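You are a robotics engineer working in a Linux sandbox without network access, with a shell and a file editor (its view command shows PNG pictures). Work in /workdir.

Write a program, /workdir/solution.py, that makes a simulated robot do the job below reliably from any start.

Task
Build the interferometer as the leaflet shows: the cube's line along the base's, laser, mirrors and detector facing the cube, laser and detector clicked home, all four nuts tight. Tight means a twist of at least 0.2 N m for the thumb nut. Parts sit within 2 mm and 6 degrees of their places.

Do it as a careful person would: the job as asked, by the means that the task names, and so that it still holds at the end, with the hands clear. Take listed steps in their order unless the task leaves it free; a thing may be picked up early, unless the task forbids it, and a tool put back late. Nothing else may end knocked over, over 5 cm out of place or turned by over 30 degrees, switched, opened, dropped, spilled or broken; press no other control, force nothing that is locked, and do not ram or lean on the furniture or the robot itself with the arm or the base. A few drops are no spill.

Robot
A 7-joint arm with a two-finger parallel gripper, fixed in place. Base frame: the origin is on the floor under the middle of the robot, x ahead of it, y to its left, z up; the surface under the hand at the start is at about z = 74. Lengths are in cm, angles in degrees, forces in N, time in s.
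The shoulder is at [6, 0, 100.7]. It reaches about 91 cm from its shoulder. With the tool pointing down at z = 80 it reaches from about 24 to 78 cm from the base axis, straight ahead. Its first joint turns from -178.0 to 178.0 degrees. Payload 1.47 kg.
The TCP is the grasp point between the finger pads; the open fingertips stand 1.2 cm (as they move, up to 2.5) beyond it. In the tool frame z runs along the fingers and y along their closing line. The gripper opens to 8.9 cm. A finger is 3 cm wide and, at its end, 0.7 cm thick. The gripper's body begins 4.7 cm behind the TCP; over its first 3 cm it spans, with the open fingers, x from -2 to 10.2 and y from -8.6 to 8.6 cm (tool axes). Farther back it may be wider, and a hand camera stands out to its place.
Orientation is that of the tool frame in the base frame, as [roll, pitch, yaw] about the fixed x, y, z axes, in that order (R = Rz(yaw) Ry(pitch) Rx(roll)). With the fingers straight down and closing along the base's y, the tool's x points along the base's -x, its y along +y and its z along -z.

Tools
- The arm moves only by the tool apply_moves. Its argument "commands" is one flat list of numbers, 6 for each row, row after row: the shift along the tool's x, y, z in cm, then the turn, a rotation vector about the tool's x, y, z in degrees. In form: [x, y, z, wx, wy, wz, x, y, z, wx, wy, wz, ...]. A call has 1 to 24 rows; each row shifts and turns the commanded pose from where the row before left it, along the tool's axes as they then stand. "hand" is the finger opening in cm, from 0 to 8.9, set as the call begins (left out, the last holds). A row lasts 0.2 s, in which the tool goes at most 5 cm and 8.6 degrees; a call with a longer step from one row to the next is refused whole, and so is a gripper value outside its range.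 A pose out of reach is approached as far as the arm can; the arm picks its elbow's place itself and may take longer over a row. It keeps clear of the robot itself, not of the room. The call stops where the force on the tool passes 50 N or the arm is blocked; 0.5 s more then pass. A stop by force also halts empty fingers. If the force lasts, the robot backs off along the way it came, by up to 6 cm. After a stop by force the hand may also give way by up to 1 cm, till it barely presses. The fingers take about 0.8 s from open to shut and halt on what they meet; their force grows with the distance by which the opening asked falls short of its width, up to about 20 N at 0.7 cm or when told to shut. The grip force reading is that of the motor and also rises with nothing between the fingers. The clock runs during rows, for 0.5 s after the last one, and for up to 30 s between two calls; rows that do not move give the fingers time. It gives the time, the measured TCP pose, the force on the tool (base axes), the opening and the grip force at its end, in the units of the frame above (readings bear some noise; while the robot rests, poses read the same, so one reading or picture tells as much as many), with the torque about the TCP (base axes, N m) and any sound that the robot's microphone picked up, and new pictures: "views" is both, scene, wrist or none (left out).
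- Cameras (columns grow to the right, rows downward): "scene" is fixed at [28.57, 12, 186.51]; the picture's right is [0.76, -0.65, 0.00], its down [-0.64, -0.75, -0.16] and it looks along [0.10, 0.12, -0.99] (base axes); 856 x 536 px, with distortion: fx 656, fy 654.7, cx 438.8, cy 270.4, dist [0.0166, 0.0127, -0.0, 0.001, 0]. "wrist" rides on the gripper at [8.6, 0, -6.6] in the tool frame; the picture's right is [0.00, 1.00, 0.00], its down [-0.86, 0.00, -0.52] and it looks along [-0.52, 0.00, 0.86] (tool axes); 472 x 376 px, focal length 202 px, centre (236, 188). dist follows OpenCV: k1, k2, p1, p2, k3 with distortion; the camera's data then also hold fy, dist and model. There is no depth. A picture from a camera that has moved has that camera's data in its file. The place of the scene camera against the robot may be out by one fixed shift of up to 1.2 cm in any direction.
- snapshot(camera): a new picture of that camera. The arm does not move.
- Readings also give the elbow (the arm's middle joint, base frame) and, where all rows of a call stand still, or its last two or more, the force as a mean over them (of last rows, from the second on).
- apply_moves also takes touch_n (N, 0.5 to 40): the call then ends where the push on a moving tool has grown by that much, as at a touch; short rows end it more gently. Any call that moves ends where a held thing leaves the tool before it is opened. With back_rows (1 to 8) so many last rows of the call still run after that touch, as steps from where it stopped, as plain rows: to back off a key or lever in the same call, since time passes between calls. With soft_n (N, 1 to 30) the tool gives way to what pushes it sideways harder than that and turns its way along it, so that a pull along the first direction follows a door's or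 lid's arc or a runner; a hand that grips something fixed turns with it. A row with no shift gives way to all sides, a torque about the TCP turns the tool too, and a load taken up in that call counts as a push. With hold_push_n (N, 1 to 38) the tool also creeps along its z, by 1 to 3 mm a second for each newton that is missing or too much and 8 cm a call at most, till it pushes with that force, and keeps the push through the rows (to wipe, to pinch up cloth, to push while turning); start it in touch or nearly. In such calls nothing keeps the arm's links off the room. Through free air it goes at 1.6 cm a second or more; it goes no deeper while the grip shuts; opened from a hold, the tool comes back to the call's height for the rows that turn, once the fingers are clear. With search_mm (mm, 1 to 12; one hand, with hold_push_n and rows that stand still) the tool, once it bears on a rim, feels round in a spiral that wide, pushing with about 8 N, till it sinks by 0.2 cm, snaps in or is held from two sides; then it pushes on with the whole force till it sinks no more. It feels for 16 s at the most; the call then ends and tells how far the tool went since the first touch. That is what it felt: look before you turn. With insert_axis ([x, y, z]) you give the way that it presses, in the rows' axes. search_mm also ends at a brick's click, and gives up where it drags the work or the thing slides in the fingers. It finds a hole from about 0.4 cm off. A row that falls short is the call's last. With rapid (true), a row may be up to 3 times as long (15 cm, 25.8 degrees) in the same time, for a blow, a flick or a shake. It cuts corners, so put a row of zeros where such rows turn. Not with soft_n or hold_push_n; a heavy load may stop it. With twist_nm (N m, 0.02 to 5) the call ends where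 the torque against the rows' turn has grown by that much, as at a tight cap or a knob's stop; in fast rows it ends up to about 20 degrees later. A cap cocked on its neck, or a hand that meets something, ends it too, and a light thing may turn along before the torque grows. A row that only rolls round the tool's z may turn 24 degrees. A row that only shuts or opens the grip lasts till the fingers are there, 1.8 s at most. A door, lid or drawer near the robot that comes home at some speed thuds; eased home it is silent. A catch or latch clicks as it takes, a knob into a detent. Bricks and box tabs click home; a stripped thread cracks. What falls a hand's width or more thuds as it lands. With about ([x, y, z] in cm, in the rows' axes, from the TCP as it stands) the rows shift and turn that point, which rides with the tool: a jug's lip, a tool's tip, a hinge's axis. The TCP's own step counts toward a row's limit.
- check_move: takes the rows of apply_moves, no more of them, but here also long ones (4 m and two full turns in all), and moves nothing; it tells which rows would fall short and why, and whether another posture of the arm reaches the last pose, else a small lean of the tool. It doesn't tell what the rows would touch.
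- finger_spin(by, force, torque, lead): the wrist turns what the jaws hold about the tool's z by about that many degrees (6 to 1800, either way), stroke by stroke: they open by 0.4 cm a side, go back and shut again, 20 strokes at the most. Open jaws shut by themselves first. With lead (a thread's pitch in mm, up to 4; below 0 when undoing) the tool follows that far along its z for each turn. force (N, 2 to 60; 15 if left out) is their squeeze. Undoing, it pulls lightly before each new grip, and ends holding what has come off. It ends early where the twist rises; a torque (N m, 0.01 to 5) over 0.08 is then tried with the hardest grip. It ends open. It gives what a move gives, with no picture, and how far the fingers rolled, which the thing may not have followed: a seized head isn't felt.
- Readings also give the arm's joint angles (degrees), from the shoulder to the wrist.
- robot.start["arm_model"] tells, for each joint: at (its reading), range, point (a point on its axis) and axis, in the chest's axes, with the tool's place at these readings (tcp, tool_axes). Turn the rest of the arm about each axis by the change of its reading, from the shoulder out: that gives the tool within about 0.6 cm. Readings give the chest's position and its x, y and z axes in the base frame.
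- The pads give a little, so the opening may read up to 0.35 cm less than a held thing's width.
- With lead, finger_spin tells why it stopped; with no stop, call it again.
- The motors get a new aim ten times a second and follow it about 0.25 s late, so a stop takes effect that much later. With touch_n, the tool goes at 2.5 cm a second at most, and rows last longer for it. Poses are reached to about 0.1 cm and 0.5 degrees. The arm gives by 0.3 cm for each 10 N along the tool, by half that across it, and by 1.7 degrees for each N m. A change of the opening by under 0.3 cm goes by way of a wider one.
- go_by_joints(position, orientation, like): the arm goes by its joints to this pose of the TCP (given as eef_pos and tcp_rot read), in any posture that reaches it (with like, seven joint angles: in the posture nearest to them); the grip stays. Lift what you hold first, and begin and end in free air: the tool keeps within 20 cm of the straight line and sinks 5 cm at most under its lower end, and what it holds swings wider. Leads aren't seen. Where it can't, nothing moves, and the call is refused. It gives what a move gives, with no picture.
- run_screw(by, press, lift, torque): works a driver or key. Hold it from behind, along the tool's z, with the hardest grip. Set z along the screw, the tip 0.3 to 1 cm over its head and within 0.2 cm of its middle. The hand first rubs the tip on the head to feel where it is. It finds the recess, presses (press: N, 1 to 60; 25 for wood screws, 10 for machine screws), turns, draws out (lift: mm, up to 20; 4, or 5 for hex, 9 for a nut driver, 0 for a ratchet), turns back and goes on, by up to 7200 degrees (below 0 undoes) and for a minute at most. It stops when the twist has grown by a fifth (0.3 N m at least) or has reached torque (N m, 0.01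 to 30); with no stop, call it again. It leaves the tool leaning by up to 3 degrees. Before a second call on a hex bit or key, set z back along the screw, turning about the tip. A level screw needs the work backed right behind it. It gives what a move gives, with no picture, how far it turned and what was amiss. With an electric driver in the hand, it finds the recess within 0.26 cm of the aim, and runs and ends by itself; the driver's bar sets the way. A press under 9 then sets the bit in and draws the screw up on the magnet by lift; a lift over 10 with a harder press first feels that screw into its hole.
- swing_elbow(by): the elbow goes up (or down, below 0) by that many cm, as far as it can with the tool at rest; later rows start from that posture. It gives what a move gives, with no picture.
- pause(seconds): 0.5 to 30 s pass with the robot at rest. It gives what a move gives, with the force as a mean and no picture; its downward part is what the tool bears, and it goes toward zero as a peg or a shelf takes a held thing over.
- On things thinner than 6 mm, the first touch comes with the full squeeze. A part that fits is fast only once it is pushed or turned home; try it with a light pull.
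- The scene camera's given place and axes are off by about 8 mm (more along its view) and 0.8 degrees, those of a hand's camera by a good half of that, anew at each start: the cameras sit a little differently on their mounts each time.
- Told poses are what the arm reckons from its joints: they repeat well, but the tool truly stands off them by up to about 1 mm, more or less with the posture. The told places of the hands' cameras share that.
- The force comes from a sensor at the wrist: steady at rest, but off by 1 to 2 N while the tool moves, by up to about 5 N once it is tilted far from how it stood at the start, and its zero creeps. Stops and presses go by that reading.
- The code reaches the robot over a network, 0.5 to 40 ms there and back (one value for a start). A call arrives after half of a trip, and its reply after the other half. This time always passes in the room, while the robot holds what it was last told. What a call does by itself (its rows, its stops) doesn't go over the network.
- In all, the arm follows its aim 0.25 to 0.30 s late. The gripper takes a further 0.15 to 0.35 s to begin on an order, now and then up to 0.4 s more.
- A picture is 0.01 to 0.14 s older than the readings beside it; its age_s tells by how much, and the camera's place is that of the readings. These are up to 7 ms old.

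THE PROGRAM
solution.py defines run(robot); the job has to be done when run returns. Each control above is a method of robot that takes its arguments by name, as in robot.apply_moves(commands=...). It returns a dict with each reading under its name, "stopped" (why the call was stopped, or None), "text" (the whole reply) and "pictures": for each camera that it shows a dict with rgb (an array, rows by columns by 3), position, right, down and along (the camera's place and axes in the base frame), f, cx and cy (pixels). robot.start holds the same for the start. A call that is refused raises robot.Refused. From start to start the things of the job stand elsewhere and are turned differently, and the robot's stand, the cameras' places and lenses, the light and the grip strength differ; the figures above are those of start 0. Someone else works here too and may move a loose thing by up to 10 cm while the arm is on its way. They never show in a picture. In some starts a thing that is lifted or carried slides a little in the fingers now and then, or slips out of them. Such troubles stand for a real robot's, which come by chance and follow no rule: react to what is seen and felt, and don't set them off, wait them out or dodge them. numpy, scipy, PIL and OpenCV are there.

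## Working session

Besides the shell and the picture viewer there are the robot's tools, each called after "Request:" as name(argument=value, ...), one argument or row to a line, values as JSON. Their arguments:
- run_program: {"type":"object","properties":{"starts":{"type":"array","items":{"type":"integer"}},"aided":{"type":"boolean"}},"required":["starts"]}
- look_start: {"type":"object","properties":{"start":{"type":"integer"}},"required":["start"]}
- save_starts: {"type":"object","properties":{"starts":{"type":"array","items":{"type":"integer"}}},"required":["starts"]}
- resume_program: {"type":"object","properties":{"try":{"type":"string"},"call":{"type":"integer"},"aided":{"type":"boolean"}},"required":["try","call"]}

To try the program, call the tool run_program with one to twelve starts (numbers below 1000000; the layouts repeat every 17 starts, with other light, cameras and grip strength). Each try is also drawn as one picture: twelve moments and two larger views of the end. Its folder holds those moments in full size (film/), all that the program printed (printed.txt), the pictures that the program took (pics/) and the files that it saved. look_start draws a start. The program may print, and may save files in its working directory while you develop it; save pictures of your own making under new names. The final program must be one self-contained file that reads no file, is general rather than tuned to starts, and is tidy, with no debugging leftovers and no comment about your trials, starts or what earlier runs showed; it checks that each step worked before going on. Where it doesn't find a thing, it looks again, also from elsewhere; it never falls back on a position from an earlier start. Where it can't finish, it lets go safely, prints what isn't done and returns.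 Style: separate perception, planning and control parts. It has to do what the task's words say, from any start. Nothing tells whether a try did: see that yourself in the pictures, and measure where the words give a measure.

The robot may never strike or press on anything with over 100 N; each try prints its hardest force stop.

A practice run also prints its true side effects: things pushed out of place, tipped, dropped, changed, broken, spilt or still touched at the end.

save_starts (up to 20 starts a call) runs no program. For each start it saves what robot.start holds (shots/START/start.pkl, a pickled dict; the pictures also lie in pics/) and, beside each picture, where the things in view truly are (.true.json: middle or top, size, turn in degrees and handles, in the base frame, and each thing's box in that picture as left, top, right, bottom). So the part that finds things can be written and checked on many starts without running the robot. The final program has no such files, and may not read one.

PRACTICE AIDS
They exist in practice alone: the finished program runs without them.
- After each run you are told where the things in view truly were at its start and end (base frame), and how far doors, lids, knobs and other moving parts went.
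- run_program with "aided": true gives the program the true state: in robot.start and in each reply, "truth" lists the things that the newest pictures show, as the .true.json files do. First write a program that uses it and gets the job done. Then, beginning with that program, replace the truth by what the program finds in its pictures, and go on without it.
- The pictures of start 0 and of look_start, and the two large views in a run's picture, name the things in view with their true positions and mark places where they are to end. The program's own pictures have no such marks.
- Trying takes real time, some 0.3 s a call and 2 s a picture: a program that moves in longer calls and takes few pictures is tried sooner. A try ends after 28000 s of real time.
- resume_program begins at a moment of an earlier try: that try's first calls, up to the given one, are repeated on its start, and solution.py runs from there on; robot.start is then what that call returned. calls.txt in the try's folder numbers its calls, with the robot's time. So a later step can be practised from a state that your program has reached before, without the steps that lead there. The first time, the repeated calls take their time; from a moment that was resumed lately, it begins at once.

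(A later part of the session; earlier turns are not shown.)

```bash
cd /workdir && cat src/34_grasp.py
```

```text
@dataclass
class Grasp:
    """The tool's pose in the thing's frame, the width between the pads, and the opening to come with."""
    tool: Pose
    width: float
    opening: float
    merit: float

    @property
    def hand(self):
        """All that the hand sweeps as it closes."""
        return hand_boxes(round(self.opening, 2), round(self.width, 2))

    @property
    def ajar(self):
        """The same, stopping just short of the thing."""
        return hand_boxes(round(self.opening, 2), round(self.width + 0.2, 2))


def closing_axes(handle):
    """The nearly level lines along which the fingers can close on a solid, with its width along each."""
    axes = handle.pose.R.T
    if not handle.round:
        lines = list(zip(axes, 2 * handle.half))
    elif abs(axes[2, 2]) > 0.7:
        lines = [(spoke, 2 * handle.half[0]) for spoke in turn(axes[2], np.arange(0, 180, 15)) @ axes[0]]
    else:
        lines = [(unit(np.cross(axes[2], EZ)), 2 * handle.half[0]), (axes[2], 2 * handle.half[2])]
    return [(sense * axis, width) for axis, width in lines for sense in (1, -1) if abs(axis[2]) < 0.6 and width < 6]


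def grasps(thing, leans):
    """All sensible grasps of a thing as it lies, with the tool at these leans from upright; the best first."""
    pad = np.array([(x, 0, -z) for x in midpoints(2.8, 0.14) for z in np.arange(0.12, 3.4, 0.14)])
    found = []
    for handle in [thing.solids[k] for k in thing.kind.handles]:
        for closing, width in closing_axes(handle):
            down = unit(closing * closing[2] - EZ)
            side = np.cross(closing, down)
            local = np.abs(down @ handle.pose.R)
            depth = local[2] * handle.half[2] + (math.hypot(*local[:2]) * handle.half[0] if handle.round
                                                 else local[:2] @ handle.half[:2])
            on_face = thing.kind.half[0] < 0.9 and thing.kind.period and abs(closing @ thing.pose.R[:, 0]) > 0.9
            least = -0.25 if thing.kind is NUT and thing.pose.tilt < 30 else 0
            lifts = [lift for lift in (-0.2, 0.02, 0.17, 0.3, 0.55, 0.85, 1.15, 1.45, 1.8, 2.2) if least < lift < 2 * depth - 0.4]
            for lean in leans:
                R = turn(closing, -lean) @ np.c_[side, closing, down]
                sine = math.sin(math.radians(lean))
                ways = np.array(list(itertools.product(lifts, np.arange(-5, 6) * 0.4 if lean else np.arange(-2, 3) * 0.5)))
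                tips = handle.pose.p + np.outer(depth - ways[:, 0] - 1.5 * abs(sine), down) + np.outer(ways[:, 1], side)
                touched = tips[:, None] + pad @ R.T
                inside = handle.distance(touched) < 0
                if handle.round and abs(closing @ handle.pose.R[:, 2]) < 0.5:
                    inside &= np.linalg.norm(handle.pose.local(touched)[..., :2], axis=-1) < 0.45
                for tip, (lift, _), points, mask in zip(tips, ways, touched, inside):
                    if mask.sum() >= 15:
                        off_centre = abs((points[mask].mean(0) - handle.pose.p) @ side)
                        bite = 2 * depth - lift - 1.5 * abs(sine)
                        merit = (2 * math.sqrt(min(mask.sum() * 0.02, 3.0) / 3.0) - off_centre * (2.5 if handle.round else 1.2)
                                 - (0.2 if lean else 0.7) * abs((tip - handle.pose.p) @ side) - 0.4 * abs(bite - thing.kind.bite)
                                 - abs(lean) / 40 - 0.9 * on_face - 1.5 * abs(closing[2]))
                        tool = thing.pose.inv() @ Pose(tip - R[:, 2] * finger_reach(width), R)
                        found += [Grasp(tool, width, width + 1.0, merit), Grasp(tool, width, width + 0.5, merit - 0.6)]
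    return sorted(found, key=lambda grasp: -grasp.merit)


def twins(kind, pose):
    """The poses in which a kind looks the same as in this one, the same way up."""
    return [pose @ level((0, 0, 0), yaw) for yaw in np.arange(0, 360, kind.period or 15)]


def nearest_twin(kind, pose, like):
    return min(twins(kind, pose), key=lambda twin: twin.gap(like)[1])


@dataclass
class Transfer:
    """One pick and place: into the thing's seat if final, else onto a free spot of the bench."""
    thing: Thing
    grasp: Grasp
    origin: Pose
    goal: Pose
    final: bool = False
    seen: Pose = None           # where the camera saw the thing, in the tool's frame, once the fingers had closed

    @property
    def in_place(self):
        """Whether the thing is one that fastens, and already stands on the way into its seat."""
        return (self.final and self.thing.kind in (NUT, LASER, DETECTOR) and apart(self.origin.p, self.goal.p) < 0.35
                and self.origin.gap(self.goal)[1] < 8 and (self.thing.kind is NUT or self.origin.p[2] < self.goal.p[2] + 0.35))


class Planner:
    """Chooses viewpoints, routes and grasps that the arm reaches and that touch nothing else."""

    APPROACH, LIFT = 4.0, 2.5
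    UPRIGHT_LEANS = (0, -12, 12, -24, 24, -34)
    TIPPING_LEANS = (-55, -62, -69, 30, 36)

    def __init__(self, kinematics, world):
        self.kinematics, self.world = kinematics, world
        self.mishaps = []           # poses of the tool at which something went wrong

    def distrust(self, tool):
        return sum(distance < 1.5 and angle < 10 for distance, angle in map(tool.gap, self.mishaps))

    def posture(self, tool, around, roll_room=6.0):
        """Joint angles for the tool's pose that keep the wrist and the forearm off the things, or None."""
        q = self.kinematics.posture(tool, roll_room)
        return q if q is not None and around.clearance(self.links(q)) > 0.5 else None

    def links(self, q):
        tool, joints, _ = self.kinematics.forward(q)
        return Boxes([Solid(Pose(joints[4] + share * (joints[3] - joints[4]), tool.R), np.full(3, 4.8))
                      for share in (0, 0.25, 0.5, 0.75)])

    def room(self, grasp, pose, around):
        """Gaps between each obstacle and the hand, as it comes to hold a thing at the pose."""
        tool = pose @ grasp.tool
        gaps = around.gaps(grasp.hand, tool)
        if gaps.min() > 0.1:
            for way in (-tool.R[:, 2] * self.APPROACH / 2, -tool.R[:, 2] * self.APPROACH, EZ * self.APPROACH):
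                gaps = np.minimum(gaps, around.gaps(grasp.hand, tool.shifted(way)))
        return gaps

    def approach(self, thing):
        """From how far the fingers come at a thing; less on the base, whose far side is hard to reach."""
        return self.APPROACH * (0.6 if self.world.on_base(thing.pose.p) else 1)

    def reaches(self, tool, around, back, rise):
        return all(self.posture(tool.shifted(way), around) is not None for way in (0, -tool.R[:, 2] * back, EZ * rise))

    def choose_goal(self, grasp, goals, around, rise=3.0):
        """The first of the goals at which this grasp can let go."""
        for goal in goals:
            if self.room(grasp, goal, around).min() > 0.15 and self.reaches(goal @ grasp.tool, around, self.APPROACH / 2, rise):
                return goal
        return None

    def best_transfer(self, thing, leans, goals_for, around=None, rise=3.0, any_will_do=False):
        """The best grasp that also suits one of its goals; goals_for(grasp) lists those."""
        around, bench = around or obstacles(self.world, thing), Boxes([bench_solid(self.world)])
        beside = around.top > min(solid.corners[:, 2].min() for solid in thing.solids) + 0.25
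        own = Boxes(thing.solids)
        best, best_score, reached, failures = None, -np.inf, {}, {}
        for grasp in grasps(thing, leans):
            if grasp.merit + 1.5 <= best_score or (best and any_will_do):
                break
            tool, way = thing.pose @ grasp.tool, grasp.tool.R.round(2).tobytes()
            if not reached.get(way, True) or failures.get(way, 0) > 300:
                continue
            gaps = self.room(grasp, thing.pose, around)
            score = grasp.merit + 3 * gaps[beside].min(initial=0.5) - self.distrust(tool)
            if gaps.min() <= 0.1 or score <= best_score or own.clearance(grasp.ajar, tool) <= 0.03:
                continue
            if way not in reached:
                reached[way] = self.reaches(tool, around, self.approach(thing), self.LIFT)
            goals = goals_for(grasp) if reached[way] else []
            if goals and bench.clearance(grasp.hand, goals[0] @ grasp.tool) <= 0.15:
                continue
            goal = self.choose_goal(grasp, goals, around, rise)
            if not goal:
                failures[way] = failures.get(way, 0) + (len(goals) or np.inf)
            elif score - self.distrust(goal @ grasp.tool) > best_score:
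                best, best_score = Transfer(thing, grasp, thing.pose, goal), score - self.distrust(goal @ grasp.tool)
        return best

    def easiest_first(self, grasp, goals):
        """The goals in the order of how little they roll the wrist and how little the tool leans inward."""
        def strain(goal):
            tool = goal @ grasp.tool
            outward = unit((tool.p - self.kinematics.shoulder) * (1, 1, 0))
            return 3 * self.distrust(tool) - (tool.R[:, 0] + tool.R[:, 2] / 2) @ outward
        return sorted(goals, key=strain)

    def free_spots(self, thing, radius, count=6):
        """Open places of the bench within easy reach, the best first."""
        world = self.world
        spots = bench_grid(world, 1.5).reshape(-1, 3)
        free = world.inset(spots) - 1
        for other in world.things:
            for solid in other.solids[:4] if other is not thing else ():
                free = np.minimum(free, solid.distance(spots + 0.3 * EZ) - 4 * (other.kind is LEAFLET))
            if other.kind is WALL and other is not thing:
                free[np.all(np.abs(other.pose.local(spots)[:, :2]) < (9.6, 7.9), axis=1)] = 0
        reach = np.linalg.norm((spots - self.kinematics.shoulder)[:, :2], axis=1)
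        cost = (0.03 * np.linalg.norm(spots - thing.pose.p, axis=1) - 0.5 * np.minimum(free - radius, 8)
                + 0.2 * np.maximum(np.abs(reach - 48) - 10, 0) + 1000 * (free < radius + 1.5))
        chosen = []
        while len(chosen) < count and cost.min() < 500:
            chosen.append(spots[cost.argmin()])
            cost[np.linalg.norm(spots - chosen[-1], axis=1) < 6] = 1000
        return chosen

    def bench_poses(self, thing, R):
        """Poses with the side up that R has up, at each free spot in turn, in steps of yaw."""
        radius = 12.5 if thing.kind is WALL else 15 if thing.kind is LID else 2
        return [[Pose(spot + thing.kind.rest_height(R) * EZ, spin @ R) for spin in turn(EZ, np.arange(0, 360, 20))]
                for spot in self.free_spots(thing, radius)]

    def tipping(self, thing, **options):
        """A transfer that tips a lying or upside-down thing by a quarter turn towards standing."""
        known = {}

        def goals_for(grasp):
            tool = thing.pose @ grasp.tool
            lean_sense = np.sign(np.cross(-EZ, tool.R[:, 2]) @ tool.R[:, 1])
            R = settle(thing.kind, Pose(R=turn(tool.R[:, 1], -90 * lean_sense) @ thing.pose.R)).R
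            upness = abs if thing.kind.reversible else float
            if upness(R[2, 2]) < upness(thing.pose.R[2, 2]) + 0.4:
                return []
            key = R.round(1).tobytes()
            if key not in known:
                known[key] = self.bench_poses(thing, R)[:3]
            return [goal for poses in known[key] for goal in self.easiest_first(grasp, poses)[:7]]

        return self.best_transfer(thing, self.TIPPING_LEANS, goals_for, **options)

    def shifting(self, thing, places):
        """A transfer that puts a thing, as it lies, in one of the places."""
        return self.best_transfer(thing, self.UPRIGHT_LEANS + (34, -45), lambda grasp: [
            goal for poses in places for goal in self.easiest_first(grasp, poses)[:6]])

    def parking(self, transfer):
        """Where to set the held thing down again as it lay; its old place if no other will do."""
        thing, grasp = transfer.thing, transfer.grasp
        places = self.bench_poses(thing, settle(thing.kind, transfer.origin).R)
        goals = [goal for poses in places for goal in self.easiest_first(grasp, poses)[:6]]
        return self.choose_goal(grasp, goals, obstacles(self.world, thing)) or transfer.origin

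    def seating(self, thing, seat, **options):
        """A transfer of a standing thing into its seat."""
        goals = twins(thing.kind, self.world.base.pose @ seat)
        if apart(thing.pose.p, goals[0].p) < 0.35:
            goals = [goal for goal in goals if goal.gap(thing.pose)[1] < 8] or goals

        def goals_for(grasp):
            on_axis = np.linalg.norm(grasp.tool.p[:2]) < 0.02 and grasp.tool.tilt > 179
            return self.easiest_first(grasp, goals) if on_axis or thing.kind is not NUT else []

        transfer = self.best_transfer(thing, (0,) if thing.kind is NUT else self.UPRIGHT_LEANS, goals_for,
                                      rise=HOVER_HEIGHTS[thing.kind], **options)
        return transfer and replace(transfer, final=True)

    def advancing(self, thing, seat, **options):
        """A transfer that seats a standing thing, or tips up one that lies."""
        if thing.pose.tilt < 8:
            return self.seating(thing, seat, **options)
        return self.tipping(thing, **options) if thing.pose.tilt > 40 else None

    def handy_places(self, thing, seat):
        """Poses on the bench from which a thing could be taken further."""
        around, places = obstacles(self.world, thing), []
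        for poses in self.bench_poses(thing, settle(thing.kind, thing.pose).R):
            places.append([pose for pose in poses[::2]
                           if self.advancing(Thing(thing.kind, pose), seat, around=around, any_will_do=True)])
            if sum(map(len, places)) >= 10:
                break
        return places

    def next_transfer(self, thing, seat):
        """The next transfer that brings a thing nearer its seat; if it is hemmed in, one that clears a neighbour."""
        transfer = self.advancing(thing, seat) or self.shifting(thing, self.handy_places(thing, seat))
        if transfer:
            return transfer
        loose = [other for other in self.world.things if other is not thing and not other.built_in
                 and other.kind in (*SMALL_KINDS, WALL, LID)]
        gap = {other: min(solid.distance(point) for solid in other.solids
                          for point in (thing.pose.p, self.world.base.pose(seat.p))) for other in loose}
        for other in sorted((other for other in loose if gap[other] < 6), key=gap.get):
            transfer = self.shifting(other, self.bench_poses(other, settle(other.kind, other.pose).R))
            if transfer:
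                return transfer
        raise Trouble(f"no way to take hold of the {thing.kind.name}")

    def blanketed(self, without=None):
        """The obstacles, under a blanket that covers small things wherever they may be."""
        return obstacles(self.world, without, BLANKET)

    def viewpoints(self, point, count, distance=5.5, first=0):
        """Tool poses round a point from which the camera sees it well, as different as can be."""
        around, hand = self.blanketed(), hand_boxes(WIDE_OPEN)
        screens = [solid for thing in self.world.things for solid in thing.solids
                   if thing.kind is not LID and solid.distance(point) > 0.6]
        azimuth, options = self.kinematics.azimuth(point), []
        for heading in range(-150, 151, 25):
            for extra, lean in sorted(itertools.product((0, 1, 2.5, 5, 9), (0, 12, 25, 38)), key=lambda x: x[0] + x[1] / 6):
                R = turn(turn(EZ, azimuth) @ EY, -lean) @ hand_down(azimuth + heading)
                tool = Pose(point - R[:, 2] * (distance + extra), R)
                if around.clearance(hand, tool) > 1.0 and self.posture(tool, around) is not None:
                    eye = tool(CAMERA_SEAT)
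                    hidden = np.mean([any(solid.entry(eye, unit(point + z * EZ - eye)[None])[0] < np.linalg.norm(point - eye)
                                          for solid in screens) for z in (-0.7, 0, 0.7)])
                    options.append((tool, unit(eye - point), heading, extra / 20 + 1.2 * hidden + self.distrust(tool)))
                    break
        chosen = []
        while options and len(chosen) < count:
            chosen.append(min(options, key=lambda option: option[3] + (
                -min(np.linalg.norm(option[1] - other[1]) for other in chosen) if chosen else abs(option[2] - first) / 300)))
            options = [option for option in options if option is not chosen[-1]]
        if not chosen:
            raise Trouble("no place to look from")
        return [option[0] for option in sorted(chosen, key=lambda option: option[2])]

    def above(self, tool, height, q, around):
        """The pose raised to a height over the bench (drawn in if that is out of reach), with its joint angles."""
        rise = max(self.world.table + height - tool.p[2], 0)
        for inward in (0, 0.35, 0.8):
            pose = tool.shifted(rise * (EZ + inward * unit((self.kinematics.shoulder - tool.p) * (1, 1, 0))))
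            joints = self.posture(pose, around) if q is None else self.kinematics.descend(pose, q)
            if joints is not None and (not self.kinematics.stretched(joints) or rise == 0 or inward == 0.8):
                return pose, joints
        return None, None

    def route(self, start, q, goal, leaving, moving, without=None):
        """A clear way: the pose to rise to, the joint angles to swing through, and the pose to sink from.

        moving are the hand and its load on the way, leaving all that they sweep as the fingers are set for it.
        """
        around, covered = obstacles(self.world, without), self.blanketed(without)
        for height in (0, 8, 10, 12, 14, 17, 21, 26, 32):
            (risen, first), (sunk, last) = self.above(start, height, q, around), self.above(goal, height, None, around)
            if risen and sunk and covered.clearance(leaving, risen) > 0.5:
                path = np.linspace(first, last, 2 + int(np.abs(last - first).max() / 3))
                if all(covered.clearance(moving, self.kinematics.forward(joints)[0]) > 0.9
                       and around.clearance(self.links(joints)) > 0.4 for joints in path):
                    return risen, path, sunk
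        raise Trouble("no clear way for the arm")
```

```bash
cd /workdir && cat src/40_arm.py src/45_pilot.py src/60_run.py dev/main.py
```

```text
# ======================================================================================
# Control
# ======================================================================================

class Arm:
    """The robot's controls in terms of poses, and its wrist camera."""

    def __init__(self, robot):
        self.robot, self.reply = robot, robot.start
        self.kinematics, self.optics = Kinematics(robot.start), Optics()
        self.aim = self.tool        # the pose that the arm was last told to take
        self.clicks = 0             # how many catches were heard to take
        self.held = None            # the transfer under way

    @property
    def tool(self):
        return Pose(self.reply["eef_pos"], Rotation.from_euler("xyz", self.reply["tcp_rot"], degrees=True).as_matrix())

    @property
    def joints(self):
        return np.array(self.reply["joint angles"], float)

    @property
    def width(self):
        return self.reply["width"]

    @property
    def holding(self):
        """Whether the fingers still have the thing between them."""
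        return self.held is not None and self.width > 0.4 * self.held.grasp.width

    def call(self, control, **arguments):
        """Runs one control and tells why it stopped early, if it did."""
        try:
            self.reply = getattr(self.robot, control)(**arguments)
        except self.robot.Refused as refusal:
            raise Refusal(f"{control} was refused: {refusal}") from None
        self.clicks += any(sound in str(self.reply.get("heard")) for sound in ("snap", "click"))
        return self.reply["stopped"] or ("the pose is out of reach" if "out of reach" in self.reply["text"] else None)

    def glide(self, target, step=2.0, **options):
        """Goes straight to the pose, in rows of at most that step; tells why it stopped early, if it did."""
        while True:
            distance, angle = self.aim.gap(target)
            count = max(1, math.ceil(distance / step - 1e-6), math.ceil(angle / (3 * min(step, 2.5)) - 1e-6))
            spin = Rotation.from_matrix(self.aim.R.T @ target.R).as_rotvec(degrees=True) / count
            shift = (target.p - self.aim.p) @ self.aim.R / count
            rows = [np.r_[Rotation.from_rotvec(-k * spin, degrees=True).apply(shift), spin] for k in range(min(count, 24))]
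            begin = self.aim
            self.aim = begin @ Pose(len(rows) * shift, Rotation.from_rotvec(len(rows) * spin, degrees=True).as_matrix())
            stopped = self.call("apply_moves", commands=np.ravel(rows).tolist(), **options)
            if stopped:
                way = unit(self.aim.p - begin.p)
                self.aim = Pose(begin.p + way * (way @ (self.tool.p - begin.p)), self.aim.R if angle < 1 else self.tool.R)
            if stopped or count <= 24:
                return stopped

    def move(self, target, step=2.0, **options):
        """A straight move that has to arrive."""
        stopped = self.glide(target, step, **options)
        if not stopped and self.tool.gap(target)[0] > 0.25:
            self.aim = self.tool
            stopped = self.glide(target, step, **options)
        if stopped or self.tool.gap(target)[0] > 0.6:
            raise Trouble(f"a move ended early: {stopped or 'it fell short'}")

    def press(self, force, search=0):
        """Pushes straight down; with a search width (mm), feels round for the hole first."""
        options = dict(search_mm=search) if search else {}
        self.call("apply_moves", commands=[0] * 18, hold_push_n=force, insert_axis=(-self.tool.R[2]).tolist(), **options)
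        self.aim = self.tool
        self.glide(self.tool.raised(-0.3), 0.1, touch_n=0.5)      # a stop by touch takes the push off again

    def screw_down(self, torque, lead, by=1800):
        """Turns what lies between the jaws clockwise, stroke by stroke; tells why it stopped early, if it did."""
        stopped = self.call("finger_spin", by=by, torque=torque, lead=lead)
        self.aim = self.tool
        return stopped

    def swing_to(self, pose, q):
        orientation = Rotation.from_matrix(pose.R).as_euler("xyz", degrees=True)
        stopped = self.call("go_by_joints", position=pose.p.tolist(), orientation=orientation.tolist(), like=q.tolist())
        self.aim = self.tool if stopped else pose
        if stopped:
            raise Trouble(f"a swing ended early: {stopped}")

    def swing_along(self, path, end):
        """Follows joint angles to the pose at their end, in swings short enough to keep near a straight line."""
        poses = [self.kinematics.forward(q)[0] for q in path[:-1]] + [end]
        points, last = np.array([pose.p for pose in poses]), len(path) - 1
        here, there = 0, last
        while here < last:
            arc = points[here:there + 1]
            bulge = np.linalg.norm(np.cross(arc - arc[0], unit(arc[-1] - arc[0])), axis=1).max()
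            sag = min(arc[0, 2], arc[-1, 2]) - arc[:, 2].min()
            if bulge < 10 and sag < 3.5 and np.abs(path[there] - path[here])[:6].max() < 50:
                try:
                    self.swing_to(poses[there], path[there])
                    here = there
                except Refusal:
                    if there - here == 1:
                        self.move(poses[there])
                        here = there
            there = last if here == there else (here + there + 1) // 2

    def set_hand(self, opening):
        self.call("apply_moves", commands=[0] * 6, hand=float(np.clip(opening, 0, WIDE_OPEN)))

    def look(self):
        self.call("apply_moves", commands=[0] * 6, views="wrist")
        return View(self.reply["pictures"]["wrist"], self.tool, self.width, self.optics)


class Pilot:
    """Takes the hand about over the bench, and to places to look from."""

    def __init__(self, arm, planner):
        self.arm, self.planner = arm, planner

    def travel(self, goal, opening=None):
        """Takes the tool, with what it holds, over everything to the pose; empty fingers are set to the opening."""
        arm, held = self.arm, self.arm.held
        load = [CAMERA_POD] + (Thing(held.thing.kind, held.grasp.tool.inv()).solids if held else [])
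        width = opening or arm.width
        leaving = Boxes(hand_solids(max(width, arm.width), min(width, arm.width)) + load)
        risen, path, sunk = self.planner.route(arm.tool, arm.joints, goal, leaving, Boxes(hand_solids(width) + load),
                                               held and held.thing)
        if arm.tool.gap(risen)[0] > 0.2:
            arm.move(risen)
        if abs(width - arm.width) > 0.15:
            arm.set_hand(width)
        arm.swing_along(path, sunk)
        if sunk.gap(goal)[0] > 0.05:
            arm.move(goal, 1.5, touch_n=10)

    def back_off(self):
        """Draws the fingers back along their length, slowly at first."""
        start = self.arm.aim
        way = -start.R[:, 2] * Planner.APPROACH
        self.arm.move(start.shifted(way / 2), 0.5)
        self.arm.glide(start.shifted(way))

    def look_from(self, tools):
        """Pictures from those of the tool's poses that the arm gets to."""
        views = []
        for tool in tools:
            try:
                self.travel(tool, WIDE_OPEN)
                views.append(self.arm.look())
            except Trouble as trouble:
                self.planner.mishaps.append(tool)
                print(f"Skipping a view: {trouble}.")
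        if not views:
            raise Trouble("no picture could be taken")
        return views

    def look_down(self, eyes):
        """Pictures from high over everything, with the camera as near these points as the arm reaches."""
        kinematics = self.arm.kinematics
        found = [kinematics.camera_at(eye, hand_down(kinematics.azimuth(eye), -25)) for eye in eyes]
        return self.look_from([tool for tool, _ in found if tool])

    def look_round(self, point, count=3, distance=5.5, first=0):
        """Close pictures of a point from different sides."""
        tools = self.planner.viewpoints(point, count, distance, first)
        if self.arm.tool.gap(tools[-1])[1] < self.arm.tool.gap(tools[0])[1]:
            tools.reverse()
        return self.look_from(tools)


CALIBRATION_VIEWS = [(0, 2, 20, -25), (0, 13, 15, 18), (80, 7, 17, 0), (155, 7, 17, 0),
                     (90, 0, 19, -30), (-80, 13, 15, 18), (-155, 7, 17, 0), (-90, 0, 19, -30)]


def find_base(arm):
    """Finds the base and, from its dots, the camera's true seat and the bench's height."""
    kinematics = arm.kinematics

    def look(eye, heading, lean):
        tool, q = kinematics.camera_at(eye, hand_down(heading, lean))
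        try:
            if tool:
                arm.swing_to(tool, q)
                return arm.look()
        except Trouble as trouble:
            print(f"Skipping a view: {trouble}.")
        return None

    view = View(arm.reply["pictures"]["wrist"], arm.tool, arm.width, arm.optics)
    for azimuth in (20, -20, 60, -60, 0, 40, -40, None):
        likeness, pose = spot_base(view, NOMINAL_TABLE) if view else (0, None)
        if likeness > 0.45:
            views = [look(pose.p + turn(EZ, heading) @ (back, 0, height), heading, lean)
                     for side, back, height, lean in CALIBRATION_VIEWS for heading in [kinematics.azimuth(pose.p) + side]]
            views = [view for view in views if view]
            try:
                world = World(calibrate(views, pose, arm.optics))
                arm.optics.balance = white_balance(views, world.base.pose)
                track_base(world, views)
                return world
            except Trouble as trouble:
                print(f"Looking further for the base: {trouble}.")
        if azimuth is not None:
            view = look(kinematics.shoulder * (1, 1, 0) + turn(EZ, azimuth) @ (55, 0, NOMINAL_TABLE + 38), azimuth, -25)
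    raise Lost("the base was not found")


class Scout:
    """Finds things, and looks whether they sit right."""

    SURVEYS = [[(45, 10), (42, -12), (24, -12), (25, 10), (6, -12), (0, 10), (-12, -12), (-25, 10), (-30, -12),
                (-48, -12), (-45, 10)],
               [(52, -14), (50, 6), (36, 22), (33, -3), (33, -18), (15, -18), (14, 6), (-3, -18), (-14, 6),
                (-21, -18), (-39, -18), (-35, 0), (-36, 22), (-52, 4), (-54, -14)]]

    def __init__(self, pilot, world):
        self.pilot, self.world = pilot, world
        self.surveys = 0

    def survey(self):
        """Looks over the whole bench, from other places than the last time, and maps it anew."""
        world, height = self.world, 25 - 3 * (self.surveys % 3)
        views = self.pilot.look_down([world.base.pose((x, y, height)) for x, y in self.SURVEYS[self.surveys % 2]])
        if not self.surveys:
            world.outline = bench_outline(views, world)
        self.surveys += 1
        map_bench(world, views)

    def check_base(self, views):
        """Makes sure of where the base stands, with further pictures from above if these do not show it."""
        world = self.world
        if not track_base(world, views):
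            views = self.pilot.look_down(world.base.pose([(-9, -9, 27), (0, 2, 27), (9, -9, 27)]))
            if not (track_base(world, views) or find_moved_base(world, views)):
                raise Trouble("the base was not recognised")

    def inspect(self, lead):
        """Looks closely at the place of a lead; returns the thing of that kind which is there, if any."""
        world, kind = self.world, lead.kind
        point = np.r_[lead.pose.p[:2], world.support(lead.pose.p, lead) + 1.3]
        try:
            views = self.pilot.look_round(point, 3, 5.5 if kind in SMALL_KINDS else 14 if kind is WALL else 10)
        except Trouble:
            world.forget(lead)
            raise
        if kind in SMALL_KINDS:
            identify(world, views, point, 6.5, exact=True)
            near = [thing for thing in world.loose(kind) if apart(thing.pose.p, point) < 3]
            return max(near, key=lambda thing: thing.weight, default=None)
        match = examine_large(lead, views, world)
        debug("large", kind.name, lead.pose.local(match.pose.p), f"q{match.quality:.2f} e{match.edges:.2f} t{match.pose.tilt:.1f}")
        if match.quality < 0.25 or match.edges < 0.25:
            world.forget(lead)
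            return None
        far, lead.pose = apart(match.pose.p, point) > 4, match.pose
        return self.inspect(lead) if far else lead

    def search_round(self, point):
        """A wider look round a place where a thing was lost."""
        point = np.r_[point[:2], self.world.table + 1.3]
        identify(self.world, self.pilot.look_round(point, 3, 14), point, 14)

    def locate(self, kind, seat):
        """A thing of that kind, just seen from close by."""
        world = self.world
        for _ in range(3):
            for _ in range(8):
                leads = world.ranked(kind, (world.base.pose @ seat).p)
                if not leads:
                    break
                believed = leads[0] in world.things
                thing = self.inspect(leads[0])
                if thing:
                    return thing
                if believed and kind in SMALL_KINDS:
                    self.search_round(leads[0].pose.p)
            print(f"The {kind.name} is not where it was thought to be; looking over the bench again.")
            self.survey()
        raise Lost(f"the {kind.name} was not found")

    def is_seated(self, thing, seat):
        """Looks whether a thing sits in its seat, from more sides before it says no."""
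        world, views = self.world, []
        for first in (0, 120):
            views += self.pilot.look_round((world.base.pose @ seat).p, 2, 5.5 if thing.kind in SMALL_KINDS else 12, first)
            self.check_base(views)
            goal = nearest_twin(thing.kind, world.base.pose @ seat, thing.pose)
            if in_seat(thing, goal, views, world):
                thing.pose, thing.built_in = goal, True
                return True
        return False


def run(robot):
    arm, builder = Arm(robot), None
    try:
        builder = Builder(arm, find_base(arm))
        builder.build()
        print("The interferometer is built.")
    except (Lost, Trouble) as reason:
        left = STEPS[builder.done if builder else 0:]
        print(f"Stopped: {reason}. Not built in: {', '.join(kind.name for kind, _ in left)}.")
    finally:
        if builder:
            builder.stand_clear()

# ---- development harness
import pickle, time, traceback, sys, base64, os
np.set_printoptions(precision=2, suppress=True, linewidth=200)
KINDS={k.name:k for k in (*SMALL_KINDS,WALL,LID,BOARD,TRAY,LEAFLET,BASE)}
SEEN=[]; LOG=[]; CALLS=[0]; STATES={}; B=[None]; T0=time.time()
TRACE=open('trace.txt','w')
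def debug(*a):
    print('   #',*a,file=TRACE)
    if str(a[0]).startswith(('==== end','!')): _print(f'[{CALLS[0]}]',*a)
_print=print
def print(*a,**k):
    if 'file' not in k:
        _print('   # PRINT',*a,file=TRACE); SEEN.append(a[0])
        if SEEN.count(a[0])>2 or len(SEEN)>14 and not a[0].startswith(('LOST','Stop')): return
        a=(f'[{CALLS[0]} s{B[0] and B[0].done}]',str(a[0]).replace('Trying again: ','')[:70])+a[1:]
    _print(*a,**k)
def pack(b):
    w=b.world; h=b.arm.held; t=lambda x:(x.kind.name,x.pose.p,x.pose.R,x.built_in,x.weight)
    return dict(things=[t(x) for x in w.things],leads=[t(x) for x in w.leads],outline=w.outline,table=w.table,corr=(b.arm.optics.correction.p,b.arm.optics.correction.R),bal=b.arm.optics.balance,
      done=b.done,surveys=b.scout.surveys,held=h and (w.things.index(h.thing) if h.thing in w.things else None,h.grasp.tool.p,h.grasp.tool.R,h.grasp.width))
def unpack_world(d):
    t=lambda x:Thing(KINDS[x[0]],Pose(x[1],x[2]),x[3],x[4]); th=[t(x) for x in d['things']]
    w=World(th[0].pose); w.things=th; w.base=th[0]; w.leads=[t(x) for x in d['leads']]; w.outline=d['outline']; w.table=d['table']
    w.base.pose=level(w.base.pose.p,w.base.pose.yaw)
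    for x in th:
        if x.built_in:
            g=min((w.base.pose@s for k,s in STEPS if k is x.kind),key=lambda g:apart(g.p,x.pose.p)); x.pose=min(twins(x.kind,g),key=lambda t:t.gap(x.pose)[1])
    return w
def run(robot):
    if RESUME:
        d=pickle.loads(base64.b64decode(RESUME)); robot.start.setdefault('arm_model',d['arm_model']); robot.start.setdefault('chest position',d['chest']); CALLS[0]=d['call']
    arm=Arm(robot); extra=dict(arm_model=robot.start['arm_model'],chest=robot.start['chest position'])
    call0,look0,inst0=Arm.call,Arm.look,Builder.install
    def call(s,c,**k):
        r=call0(s,c,**k); CALLS[0]+=1; f=sys._getframe(1); names=[]
        while f and len(names)<3 and f.f_code.co_name!='inst': names.append(f.f_code.co_name); f=f.f_back
        q=s.reply; e=s.aim.inv()@s.tool; kk={a:x for a,x in k.items() if a not in('commands','position','orientation','like')}
        extra_text=' | '.join(l for l in q['text'].split('\n') if not l.startswith(('t:','eef_pos','tcp_rot','ft_force','wrist_t','width','finger_f','joint','elbow','chest','mean force','pic','wrist')) and l.strip())
        print(CALLS[0],round(q['t']),'<'.join(names),kk or '',len(k.get('commands',()))//6,q['eef_pos'],'e',(s.tool.p-s.aim.p).round(2).tolist(),Rotation.from_matrix(e.R).as_rotvec(degrees=True).round(1).tolist(),'F',q.get('mean force',q['ft_force']),q['wrist_torque'],'w',q['width'],'J4',round(q['joint angles'][3]),extra_text[:400],file=TRACE); return r
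    def look(s):
        v=look0(s); f=sys._getframe(1); pic={k:x for k,x in s.reply['pictures']['wrist'].items() if k!='rgb'}
        LOG.append(dict(call=CALLS[0],tag=f.f_code.co_name+'<'+f.f_back.f_code.co_name+'<'+f.f_back.f_back.f_code.co_name,pic=pic,png=cv2.imencode('.png',v.rgb)[1],tool=(v.tool.p,v.tool.R),width=v.width,state=B[0] and pack(B[0]))); return v
    def inst(s,step):
        STATES[step]=dict(pack(s),call=CALLS[0],**extra); debug('==== step',step,STEPS[step][0].name,'t',round(s.arm.reply['t']),'real',round(time.time()-T0))
        if step>=STOP: raise Lost('stop')
        return inst0(s,step)
    Arm.call,Arm.look,Builder.install=call,look,inst
    if RESUME:
        b=B[0]=Builder(arm,unpack_world(d)); arm.optics.correction=Pose(*d['corr']); arm.optics.balance=d['bal']; b.done=d['done']; b.scout.surveys=d['surveys']
    else: b=B[0]=Builder(arm,find_base(arm))
    try: EXPERIMENT(b) if EXPERIMENT else b.build()
    except Lost as e: print('LOST',e)
    except Exception: print(traceback.format_exc()[-300:]); print(traceback.format_exc(),file=TRACE)
    try: b.stand_clear()
    except Exception: print(traceback.format_exc()[-300:])
    debug('==== end done',b.done,'t',round(b.arm.reply['t']),'real',round(time.time()-T0))
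    pickle.dump(dict(log=LOG,states=STATES),open('log.pkl','wb')); TRACE.close()
```

```bash
cd /workdir && cat src/20_view.py src/22_fit.py
```

```text
# ======================================================================================
# Perception
# ======================================================================================

def log_colour(rgb):
    """Brightness and hue (three numbers that sum to zero) on a log scale."""
    logs = np.log(np.asarray(rgb, np.float32) + 20)
    brightness = logs.mean(-1, keepdims=True)
    return brightness[..., 0], logs - brightness


def likelihood_table(levels=64):
    """Log-likelihood of every colour (axes red, green, blue, flattened) for each material, in the
    shade and in the light."""
    scale = (np.arange(levels) + 0.5) * 256 / levels
    brightness, hue = log_colour(np.stack(np.meshgrid(scale, scale, scale, indexing="ij"), -1).reshape(-1, 3))
    grain = 1.8 / np.exp(brightness)

    def density(stray, colours):
        ramp, tints = log_colour(colours)
        spread = np.hypot(stray, grain)
        off_hue = sum((hue[:, k] - np.interp(brightness, ramp, tints[:, k])) ** 2 for k in range(3)) / spread ** 2
        beyond = (brightness - np.clip(brightness, ramp[0], ramp[-1])) / 0.13
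        return 0.27 / spread ** 2 / (ramp[-1] - ramp[0] + 0.3) * (1 + off_hue / 5) ** -3.5 * np.exp(-beyond ** 2 / 2)

    table = np.zeros((len(MATERIALS), 2, levels ** 3), np.float32)
    for k, (name, entry) in enumerate(MATERIALS.items()):
        if entry:
            stray, side, top = entry
            bounces = [(1, (1, 1, 1))] if name in SURROUNDINGS else BOUNCES
            shade = sum(share * density(stray, np.multiply(side, gain)) for share, gain in bounces)
            light = density(stray, top)
            table[k] = np.log([shade + 0.08 * light + 0.05, light + 0.08 * shade + 0.05])
    return table


LIKELIHOOD = likelihood_table()
ANY_LIGHT = LIKELIHOOD.max(1) - 0.3
ANY_LIGHT[MATERIAL["board"]] = (LIKELIHOOD[MATERIAL["board"]] - [[1.8], [0.3]]).max(0)      # it has little shade


@dataclass
class Optics:
    """What the robot learns about its wrist camera: its true seat and its colour cast."""
    correction: Pose = field(default_factory=Pose)
    balance: np.ndarray = field(default_factory=lambda: np.ones(3))


class View:
    """One picture of the wrist camera, with the tool's pose and opening at that moment."""

    def __init__(self, picture, tool, width, optics):
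        self.rgb = np.ascontiguousarray(picture["rgb"])
        axes = np.array([picture["right"], picture["down"], picture["along"]], float).T
        self.told = Pose(picture["position"], Rotation.from_matrix(axes).as_matrix())
        self.f, self.centre = picture["f"], np.array([picture["cx"], picture["cy"]], float)
        self.tool, self.width, self.optics = tool, width, optics
        self.size = self.rgb.shape[1::-1]

    @property
    def camera(self):
        return self.told @ self.optics.correction

    @cached_property
    def tone(self):
        """The picture without its colour cast, exposed so that the bench top has a set brightness."""
        rgb = self.rgb * self.optics.balance.astype(np.float32)
        red, green, blue = rgb[::4, ::4].reshape(-1, 3).T + 1
        bench = (green > 1.2 * red) & (green < 1.6 * red) & (np.abs(blue / green - 1) < 0.08) & (green > 45)
        return rgb * float(np.clip(115 / np.median(green[bench]), 0.75, 1.35) if bench.mean() > 0.05 else 1)

    @cached_property
    def codes(self):
        """Each pixel's column in the likelihood table."""
        levels = np.clip(self.tone / 4, 0, 63).astype(np.int32)
        return (levels[..., 0] * 64 + levels[..., 1]) * 64 + levels[..., 2]

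    def project(self, points, camera=None):
        local = (camera or self.camera).local(points)
        return self.centre + self.f * local[..., :2] / np.maximum(local[..., 2:], 0.5)

    def rays(self):
        """Every pixel's ray, of unit depth."""
        u, v = np.meshgrid(*[(np.arange(n) - c) / self.f for n, c in zip(self.size, self.centre)])
        return np.dstack([u, v, np.ones_like(u)]) @ self.camera.R.T

    def sample(self, image, points, outside=0):
        uv = self.project(points).astype(np.float32)
        return cv2.remap(image, uv[..., 0], uv[..., 1], cv2.INTER_LINEAR, borderValue=outside)

    def cast(self, solids):
        """Depth and material, pixel by pixel, of the nearest of the solids."""
        camera, rays = self.camera, self.rays()
        depth, material = np.full(rays.shape[:2], np.inf), np.full(rays.shape[:2], MATERIAL["any"])
        for solid in solids:
            corners = solid.corners
            if camera.local(corners)[:, 2].max() < 0.5:
                continue
            pixels = self.project(corners)
            (u0, v0), (u1, v1) = np.clip([pixels.min(0), pixels.max(0) + 2], 0, self.size).astype(int)
            if u1 > u0 and v1 > v0:
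                entry, window = solid.entry(camera.p, rays[v0:v1, u0:u1]), np.s_[v0:v1, u0:u1]
                material[window][entry < depth[window]] = MATERIAL[solid.material]
                depth[window] = np.minimum(depth[window], entry)
        return depth, material

    @cached_property
    def hand_depth(self):
        depth = self.cast([solid.placed(self.tool) for solid in hand_solids(self.width)[:-1]])[0]
        return cv2.erode(np.minimum(depth, 999).astype(np.float32), np.ones((3, 3)))


@dataclass(eq=False)
class Thing:
    kind: Kind
    pose: Pose
    built_in: bool = False
    weight: float = 0.0         # how strongly the pictures speak for it

    @property
    def solids(self):
        return [solid.placed(self.pose) for solid in self.kind.shape.solids]


class World:
    """What is known of the bench and the things on it."""

    def __init__(self, base_pose):
        self.base = Thing(BASE, base_pose)
        self.things = [self.base]
        self.leads = []             # further guesses at where small things lie
        self.bumps = []             # solids where the fingers met something unseen
        self.table = base_pose.p[2] - DECK_HEIGHT
        self.outline = base_pose(flat(-75, 75, -35, 55, 0))[:, :2]

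    def loose(self, kind):
        return [thing for thing in self.things if thing.kind is kind and not thing.built_in]

    def forget(self, thing):
        self.things = [other for other in self.things if other is not thing]
        self.leads = [other for other in self.leads if other is not thing]

    def ranked(self, kind, goal):
        """Where to look for a thing of that kind: strays on the base, then sure things near the goal, then leads."""
        surest = max((thing.weight for thing in self.loose(kind)), default=0)
        things = sorted(self.loose(kind), key=lambda thing: (not self.on_base(thing.pose.p), -min(thing.weight, surest / 2),
                                                             np.linalg.norm(thing.pose.p - goal)))
        return things + sorted((lead for lead in self.leads if lead.kind is kind), key=lambda lead: -lead.weight)

    def wanted(self, kind):
        """How many of a kind are not built in yet."""
        return sum(other is kind for other, _ in STEPS) - sum(t.kind is kind and t.built_in for t in self.things)

    def inset(self, points):
        """How far points lie inside the bench top's outline."""
        sides = unit(np.roll(self.outline, -1, axis=0) - self.outline)
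        inward = sides[:, ::-1] * (-1, 1)
        return (np.asarray(points)[..., :2] @ inward.T - (self.outline * inward).sum(1)).min(-1)

    def open_to(self, points, margin):
        """Whether points lie that far inside the bench top's outline, and not behind the leaflet."""
        inside = self.inset(points) > margin
        for stand in self.loose(LEAFLET):
            x, y, _ = np.moveaxis(stand.pose.local(points), -1, 0)
            inside &= (np.abs(x) > 30 + margin) | (y < -margin - 1.5)
        return inside

    def support(self, points, without=None):
        """Height of what a small thing at these points would rest on."""
        points = np.asarray(points, float)
        height = np.full(points.shape[:-1], self.table)
        for thing in self.things:
            if thing.kind in (BOARD, TRAY, LID, BASE) and thing is not without:
                for solid in thing.solids[:2 if thing.kind is BASE else 1]:
                    over = np.all(np.abs(solid.pose.local(points)[..., :2]) < solid.half[:2], axis=-1)
                    height = np.where(over, np.maximum(height, solid.pose.p[2] + solid.half[2]), height)
        return height

    def move_base(self, pose):
        change = level(pose.p, pose.yaw) @ self.base.pose.inv()
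        for thing in self.things:
            if thing.built_in:
                thing.pose = change @ thing.pose
        self.base.pose = level(pose.p, pose.yaw)

    def on_base(self, point):
        return bool(np.all(np.abs(self.base.pose.local(point)[:2]) < BASE.half[:2] + 0.5))


class Sight:
    """A view set against what the world already explains; evidence of 100 is a clear yes."""

    def __init__(self, view, world, without=()):
        self.view, self.camera = view, view.camera
        depth, material = view.cast([s for thing in world.things if thing not in without for s in thing.solids])
        rays = view.rays()[::2, ::2]
        ground = self.camera.p + rays * ((world.table - self.camera.p[2]) / np.minimum(rays[..., 2:], -1e-3))
        bench = cv2.resize((world.inset(ground) > 0.2).astype(np.uint8), view.size) > 0
        material = np.where(np.isinf(depth), np.where(bench, MATERIAL["bench"], MATERIAL["floor"]), material)
        self.depth = np.minimum(depth, view.hand_depth).astype(np.float32)
        background = ANY_LIGHT[MATERIAL["bench"]][view.codes] - 1
        for k in np.unique(material):
            near = cv2.dilate((material == k).astype(np.uint8), np.ones((5, 5))) > 0
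            background[near] = np.maximum(background[near], ANY_LIGHT[k][view.codes[near]])
        self.background, self.on_board, self.planes = background, material == MATERIAL["board"], {}
        self.depth[[0, -1]] = self.depth[:, [0, -1]] = 0

    def evidence(self, material):
        """Two pictures, for shade and for light, of how much better the material fits than the background."""
        if material not in self.planes:
            likelihood = LIKELIHOOD[material][:, self.view.codes]
            floor = np.where(self.on_board & (likelihood > 0.5), 0, -100)      # the board's colour is that of many parts
            planes = np.clip((likelihood - self.background) * 20, floor, 120).astype(np.int8)
            planes[:, self.view.hand_depth < 99] = 0
            planes[0] *= material != MATERIAL["silver"]
            self.planes[material] = planes
        return self.planes[material]

    def stacked(self, materials):
        if materials not in self.planes:
            self.planes[materials] = np.stack([self.evidence(material) for material in materials]).ravel()
        return self.planes[materials]

    def worth(self, point):
        """How much this sight shows of a small thing at the point; 0 if it is hidden."""
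        u, v = np.round(self.view.project(point)).astype(int)
        depth = self.camera.local(point)[2]
        if not (8 <= u < self.view.size[0] - 8 and 8 <= v < self.view.size[1] - 8 and depth > 3):
            return 0.0
        return float(np.mean(self.depth[v - 8:v + 9:4, u - 8:u + 9:4] > depth - 1.5)) / np.sum((point - self.camera.p) ** 2)


def colour_scores(shape, places, turns, sights, count=None):
    """For a batch of poses: the pixels that speak for the shape less those against it, and all its pixels."""
    chosen = np.flatnonzero(shape.materials != MATERIAL["any"])
    share = 1.0
    if count and count < len(chosen):
        share = len(chosen) / count
        chosen = np.random.default_rng(0).choice(chosen, count, replace=False)
    points, normals = shape.points[chosen].astype(np.float32), shape.normals[chosen].astype(np.float32)
    offsets, areas = (points * normals).sum(1), (shape.areas[chosen] * share).astype(np.float32)
    materials, which = np.unique(shape.materials[chosen], return_inverse=True)
    scores, seen = np.zeros(len(places)), np.zeros(len(places))
    for start, sight in itertools.product(range(0, len(places), 400), sights):
        view, part = sight.view, slice(start, start + 400)
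        if sight is sights[0]:
            rows = 2 * which + (turns[part, 2] @ normals.T > 0.55)
        (width, height), (cx, cy) = view.size, view.centre.astype(np.float32) + 0.5
        R = (sight.camera.R.T @ turns[part]).astype(np.float32)
        p = sight.camera.local(places[part]).astype(np.float32)
        x, y, z = [R[:, k] @ points.T + p[:, k:k + 1] for k in range(3)]
        scale = np.float32(view.f) / np.maximum(z, 1)
        pixel = (np.clip(y * scale + cy, 0, height - 1).astype(np.int32) * width
                 + np.clip(x * scale + cx, 0, width - 1).astype(np.int32))
        facing = np.maximum(-np.einsum("nij,ni->nj", R, p) @ normals.T - offsets, 0)
        weight = facing * areas * scale * scale * scale * (sight.depth.ravel()[pixel] > np.maximum(z - 0.6, 1))
        scores[part] += (weight * sight.stacked(tuple(materials))[pixel + rows * (width * height)]).sum(1) / view.f
        seen[part] += weight @ (areas > 0) / view.f
    return scores / 100, seen


def climb(shape, pose, sights, spread, rounds=8, count=500, axes=np.eye(3)):
    """Improves the pose's colour score by trying ever smaller random changes (three shifts, three turns)."""
    random, spread = np.random.default_rng(1), np.r_[spread[:3], np.radians(spread[3:])]
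    for _ in range(rounds):
        twists = random.normal(size=(24, 6)) * spread @ np.kron(np.eye(2), axes).T
        twists = np.vstack([twists, -twists, np.zeros(6)])
        turns = Rotation.from_rotvec(twists[:, 3:]).as_matrix() @ pose.R
        scores = colour_scores(shape, pose.p + twists[:, :3], turns, sights, count)[0]
        best = np.argsort(-scores)[:6]
        weights = np.array([6, 4, 3, 2, 1, 1]) * (scores[best] >= scores[-1])
        pose, spread = pose.nudged(weights @ twists[best] / weights.sum()), spread * 0.8
    return pose


@dataclass
class Match:
    """A pose found for a kind of thing, its colour score, and that score per pixel."""
    kind: Kind
    pose: Pose
    score: float
    quality: float
    edges: float = 0.0

    @property
    def merit(self):
        """The score, with found edges and the usual way up counting for it."""
        return self.score * (0.5 + self.edges) * (1.06 if self.pose.tilt < 30 else 1)


def rate(kind, pose, sights):
    scores, seen = colour_scores(kind.shape, pose.p[None], pose.R[None], sights)
    return Match(kind, pose, scores[0], scores[0] / (seen[0] + 10))


def resting_turns(kind, step, ups):
    """The ways in which a kind can lie on a level surface, in steps of yaw."""
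    turns = []
    for up in ups:
        span = (kind.period or step) if abs(up[2]) > 0.99 else 360
        turns += list(turn(EZ, np.arange(0, span, step)) @ swing(up, EZ))
    return np.array(turns)


def grid_around(point, radius, step):
    steps = np.arange(-round(radius / step), round(radius / step) + 1) * step
    return np.array([(point[0] + x, point[1] + y, 0) for x in steps for y in steps if math.hypot(x, y) <= radius + 1e-6])


def search(kind, spots, sights, cell, yaw_step, keep, count, ups=None):
    """The best resting poses of a kind over the spots (points of the surface that it lies on)."""
    turns = resting_turns(kind, yaw_step, ups or kind.ups)
    places = (spots[None] + np.array([kind.rest_height(R) for R in turns])[:, None, None] * EZ).reshape(-1, 3)
    turns = np.repeat(turns, len(spots), axis=0)
    scores, matches = colour_scores(kind.shape, places, turns, sights, count)[0], []
    while len(matches) < keep and np.isfinite(scores).any():
        best = scores.argmax()
        pose = climb(kind.shape, Pose(places[best], turns[best]), sights, np.array([cell, cell, 0, 0, 0, yaw_step]) * 0.6)
        matches.append(rate(kind, pose, sights))
        if kind.period:
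            twins = turns[best] @ turn(EZ, np.arange(0, 360, kind.period))
            alike = np.einsum("nij,kij->nk", turns, twins).max(1) > 1 + 2 * math.cos(math.radians(2.5 * yaw_step))
        else:
            along = turns[:, :, 2] @ turns[best][:, 2]
            alike = (np.abs(along) if kind.reversible else along) > math.cos(math.radians(2.5 * yaw_step))
        scores[alike & (np.linalg.norm(places - places[best], axis=1) < 4 * cell)] = -np.inf
    return sorted(matches, key=lambda match: -match.merit)


def best_sights(sights, point, count):
    ranked = sorted(((sight.worth(point), k) for k, sight in enumerate(sights)), reverse=True)
    return [sights[k] for worth, k in ranked[:count] if worth > 0]


def search_near(kind, point, sights, world, radius=1.0, keep=3):
    spots = grid_around(point, radius, 0.5)
    spots[:, 2] = world.table if kind is LID else world.support(spots)
    return search(kind, spots, sights, 0.5, 6 if kind is LID else 20, keep, 120)


def bench_grid(world, cell, centre=np.zeros(3), radius=np.inf):
    """Points of the bench top round a centre, as a grid along the base's axes."""
    corners = world.base.pose.local(np.c_[world.outline, np.zeros(len(world.outline))])
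    middle = world.base.pose.local(centre)
    low, high = np.maximum(corners.min(0) - 2, middle - radius), np.minimum(corners.max(0) + 2, middle + radius)
    x, y = np.meshgrid(*[np.arange(low[k], max(high[k], low[k] + 2), cell) for k in (0, 1)])
    return world.base.pose(np.dstack([x, y, np.full(x.shape, -DECK_HEIGHT)]))


def blobs(material, sights, world, centre, radius, least=0.08):
    """Places where unexplained pixels of a material gather, the strongest first."""
    grid = bench_grid(world, 0.4, centre, radius + 3)
    grid[..., 2] = world.support(grid)
    best = np.zeros(grid.shape[:2], np.float32)
    for height in (0.8, 2.2):
        total, weight = np.zeros_like(best), np.zeros_like(best)
        for sight in sights:
            points = grid + height * EZ
            free = sight.view.sample(sight.depth, points) > sight.camera.local(points)[..., 2] - 1
            near = free / (np.sum((points - sight.camera.p) ** 2, axis=2) / 900) ** 2
            total += near * sight.view.sample(sight.evidence(MATERIAL[material]).max(0).clip(0).astype(np.float32), points)
            weight += near
        mean = total / (weight + 0.1) / 100
        best = np.maximum(best, cv2.GaussianBlur(mean, (0, 0), 1.3) - cv2.GaussianBlur(mean, (0, 0), 6))
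    peaks = (best >= cv2.dilate(best, np.ones((7, 7)))) & (best > least) & world.open_to(grid, -1.5)
    peaks &= np.linalg.norm((grid - centre)[..., :2], axis=2) < radius
    return grid[peaks][np.argsort(-best[peaks])]


def match_edges(view, shape, pose, reach, depth=None):
    """For the shape's visible edge points: the points, the picture's normals, the offsets along them
    to the strongest change of colour nearby, and how strong that is."""
    camera = view.camera
    edges = shape.edges @ pose.R.T
    points = edges[:, 0] + pose.p
    facing = np.einsum("nkj,nj->nk", edges[:, 2:], unit(camera.p - points))
    shown = np.where(shape.smooth, facing[:, 0] * facing[:, 1] < 0, facing.max(1) > 0.12)
    pixels = view.project(points)
    shown &= np.all((pixels > reach + 2) & (pixels < np.array(view.size) - reach - 3), axis=1)
    if depth is not None:
        u, v = np.round(pixels[shown]).astype(int).T
        shown[shown] = depth[v, u] > camera.local(points[shown])[:, 2] - 0.3
    points, pixels = points[shown], pixels[shown]
    if not len(points):
        return points, pixels, np.zeros(0), np.zeros(0)
    along = unit(view.project(points + 0.05 * edges[shown, 1]) - pixels)
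    across = along[:, ::-1] * [1, -1]
    steps = np.arange(-reach - 1, reach + 1.01, 0.5)
    profile = 0
    for aside in (-1, 0, 1):
        uv = ((pixels + aside * along)[:, None] + steps[:, None] * across[:, None]).astype(np.float32)
        profile = profile + cv2.remap(view.tone, uv[..., 0], uv[..., 1], cv2.INTER_CUBIC) / 3
    change = np.linalg.norm(profile[:, 2:] - profile[:, :-2], axis=2)
    before, here, after, steps = change[:, :-2], change[:, 1:-1], change[:, 2:], steps[2:-2]
    peaks = here * (here >= before) * (here >= after) * np.exp(-(steps / reach) ** 2)
    pick = np.arange(len(points)), peaks.argmax(1)
    bend = np.minimum(before[pick] - 2 * here[pick] + after[pick], -1e-6)
    offsets = steps[pick[1]] + np.clip(0.25 * (before[pick] - after[pick]) / bend, -0.25, 0.25)
    return points, across, offsets, here[pick] * (peaks[pick] > 0)


def fit_edges(shape, pose, sights, slack, axes=np.eye(3), reaches=(3, 2.5, 2, 1.5, 1.5), faint=7.0):
    """Moves the pose till the shape's edges lie on those of the pictures.

    sights are (view, depth of what may hide the shape); slack is how far the pose may stray, three
    shifts and three turns along the given axes. Returns the pose and the share of edges found.
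    """
    frame = np.kron(np.eye(2), axes)
    stiffness = frame @ np.diag(1 / np.r_[slack[:3], np.radians(slack[3:])] ** 2) @ frame.T
    strayed, support = np.zeros(6), 0.0
    for reach in reaches:
        rows, offsets, strengths = [], [], []
        for view, depth in sights:
            points, across, offset, strength = match_edges(view, shape, pose, reach, depth)
            camera = view.camera
            local = camera.local(points)
            slope = np.c_[across, -(across * local[:, :2]).sum(1) / local[:, 2]] * view.f / local[:, 2:] @ camera.R.T
            rows.append(np.c_[slope, np.cross(points - pose.p, slope)])
            offsets.append(offset)
            strengths.append(strength)
        J, offsets, strengths = np.vstack(rows), np.concatenate(offsets), np.concatenate(strengths)
        if len(J) < 8:
            return pose, 0.0
        trust = np.clip((strengths / faint - 0.5) / 1.5, 0, 1)
        step = np.zeros(6)
        for scale in (1, 0.5, 0.3, 0.25):
            weight = trust / (1 + ((offsets - J @ step) / (scale * reach)) ** 2)
            step = np.linalg.solve(J.T * weight @ J + stiffness, J.T * weight @ offsets - stiffness @ strayed)
        pose, strayed = pose.nudged(step), strayed + step
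        support = float(np.mean(trust * np.exp(-((offsets - J @ step) / 0.7) ** 2)))
    return pose, support
```

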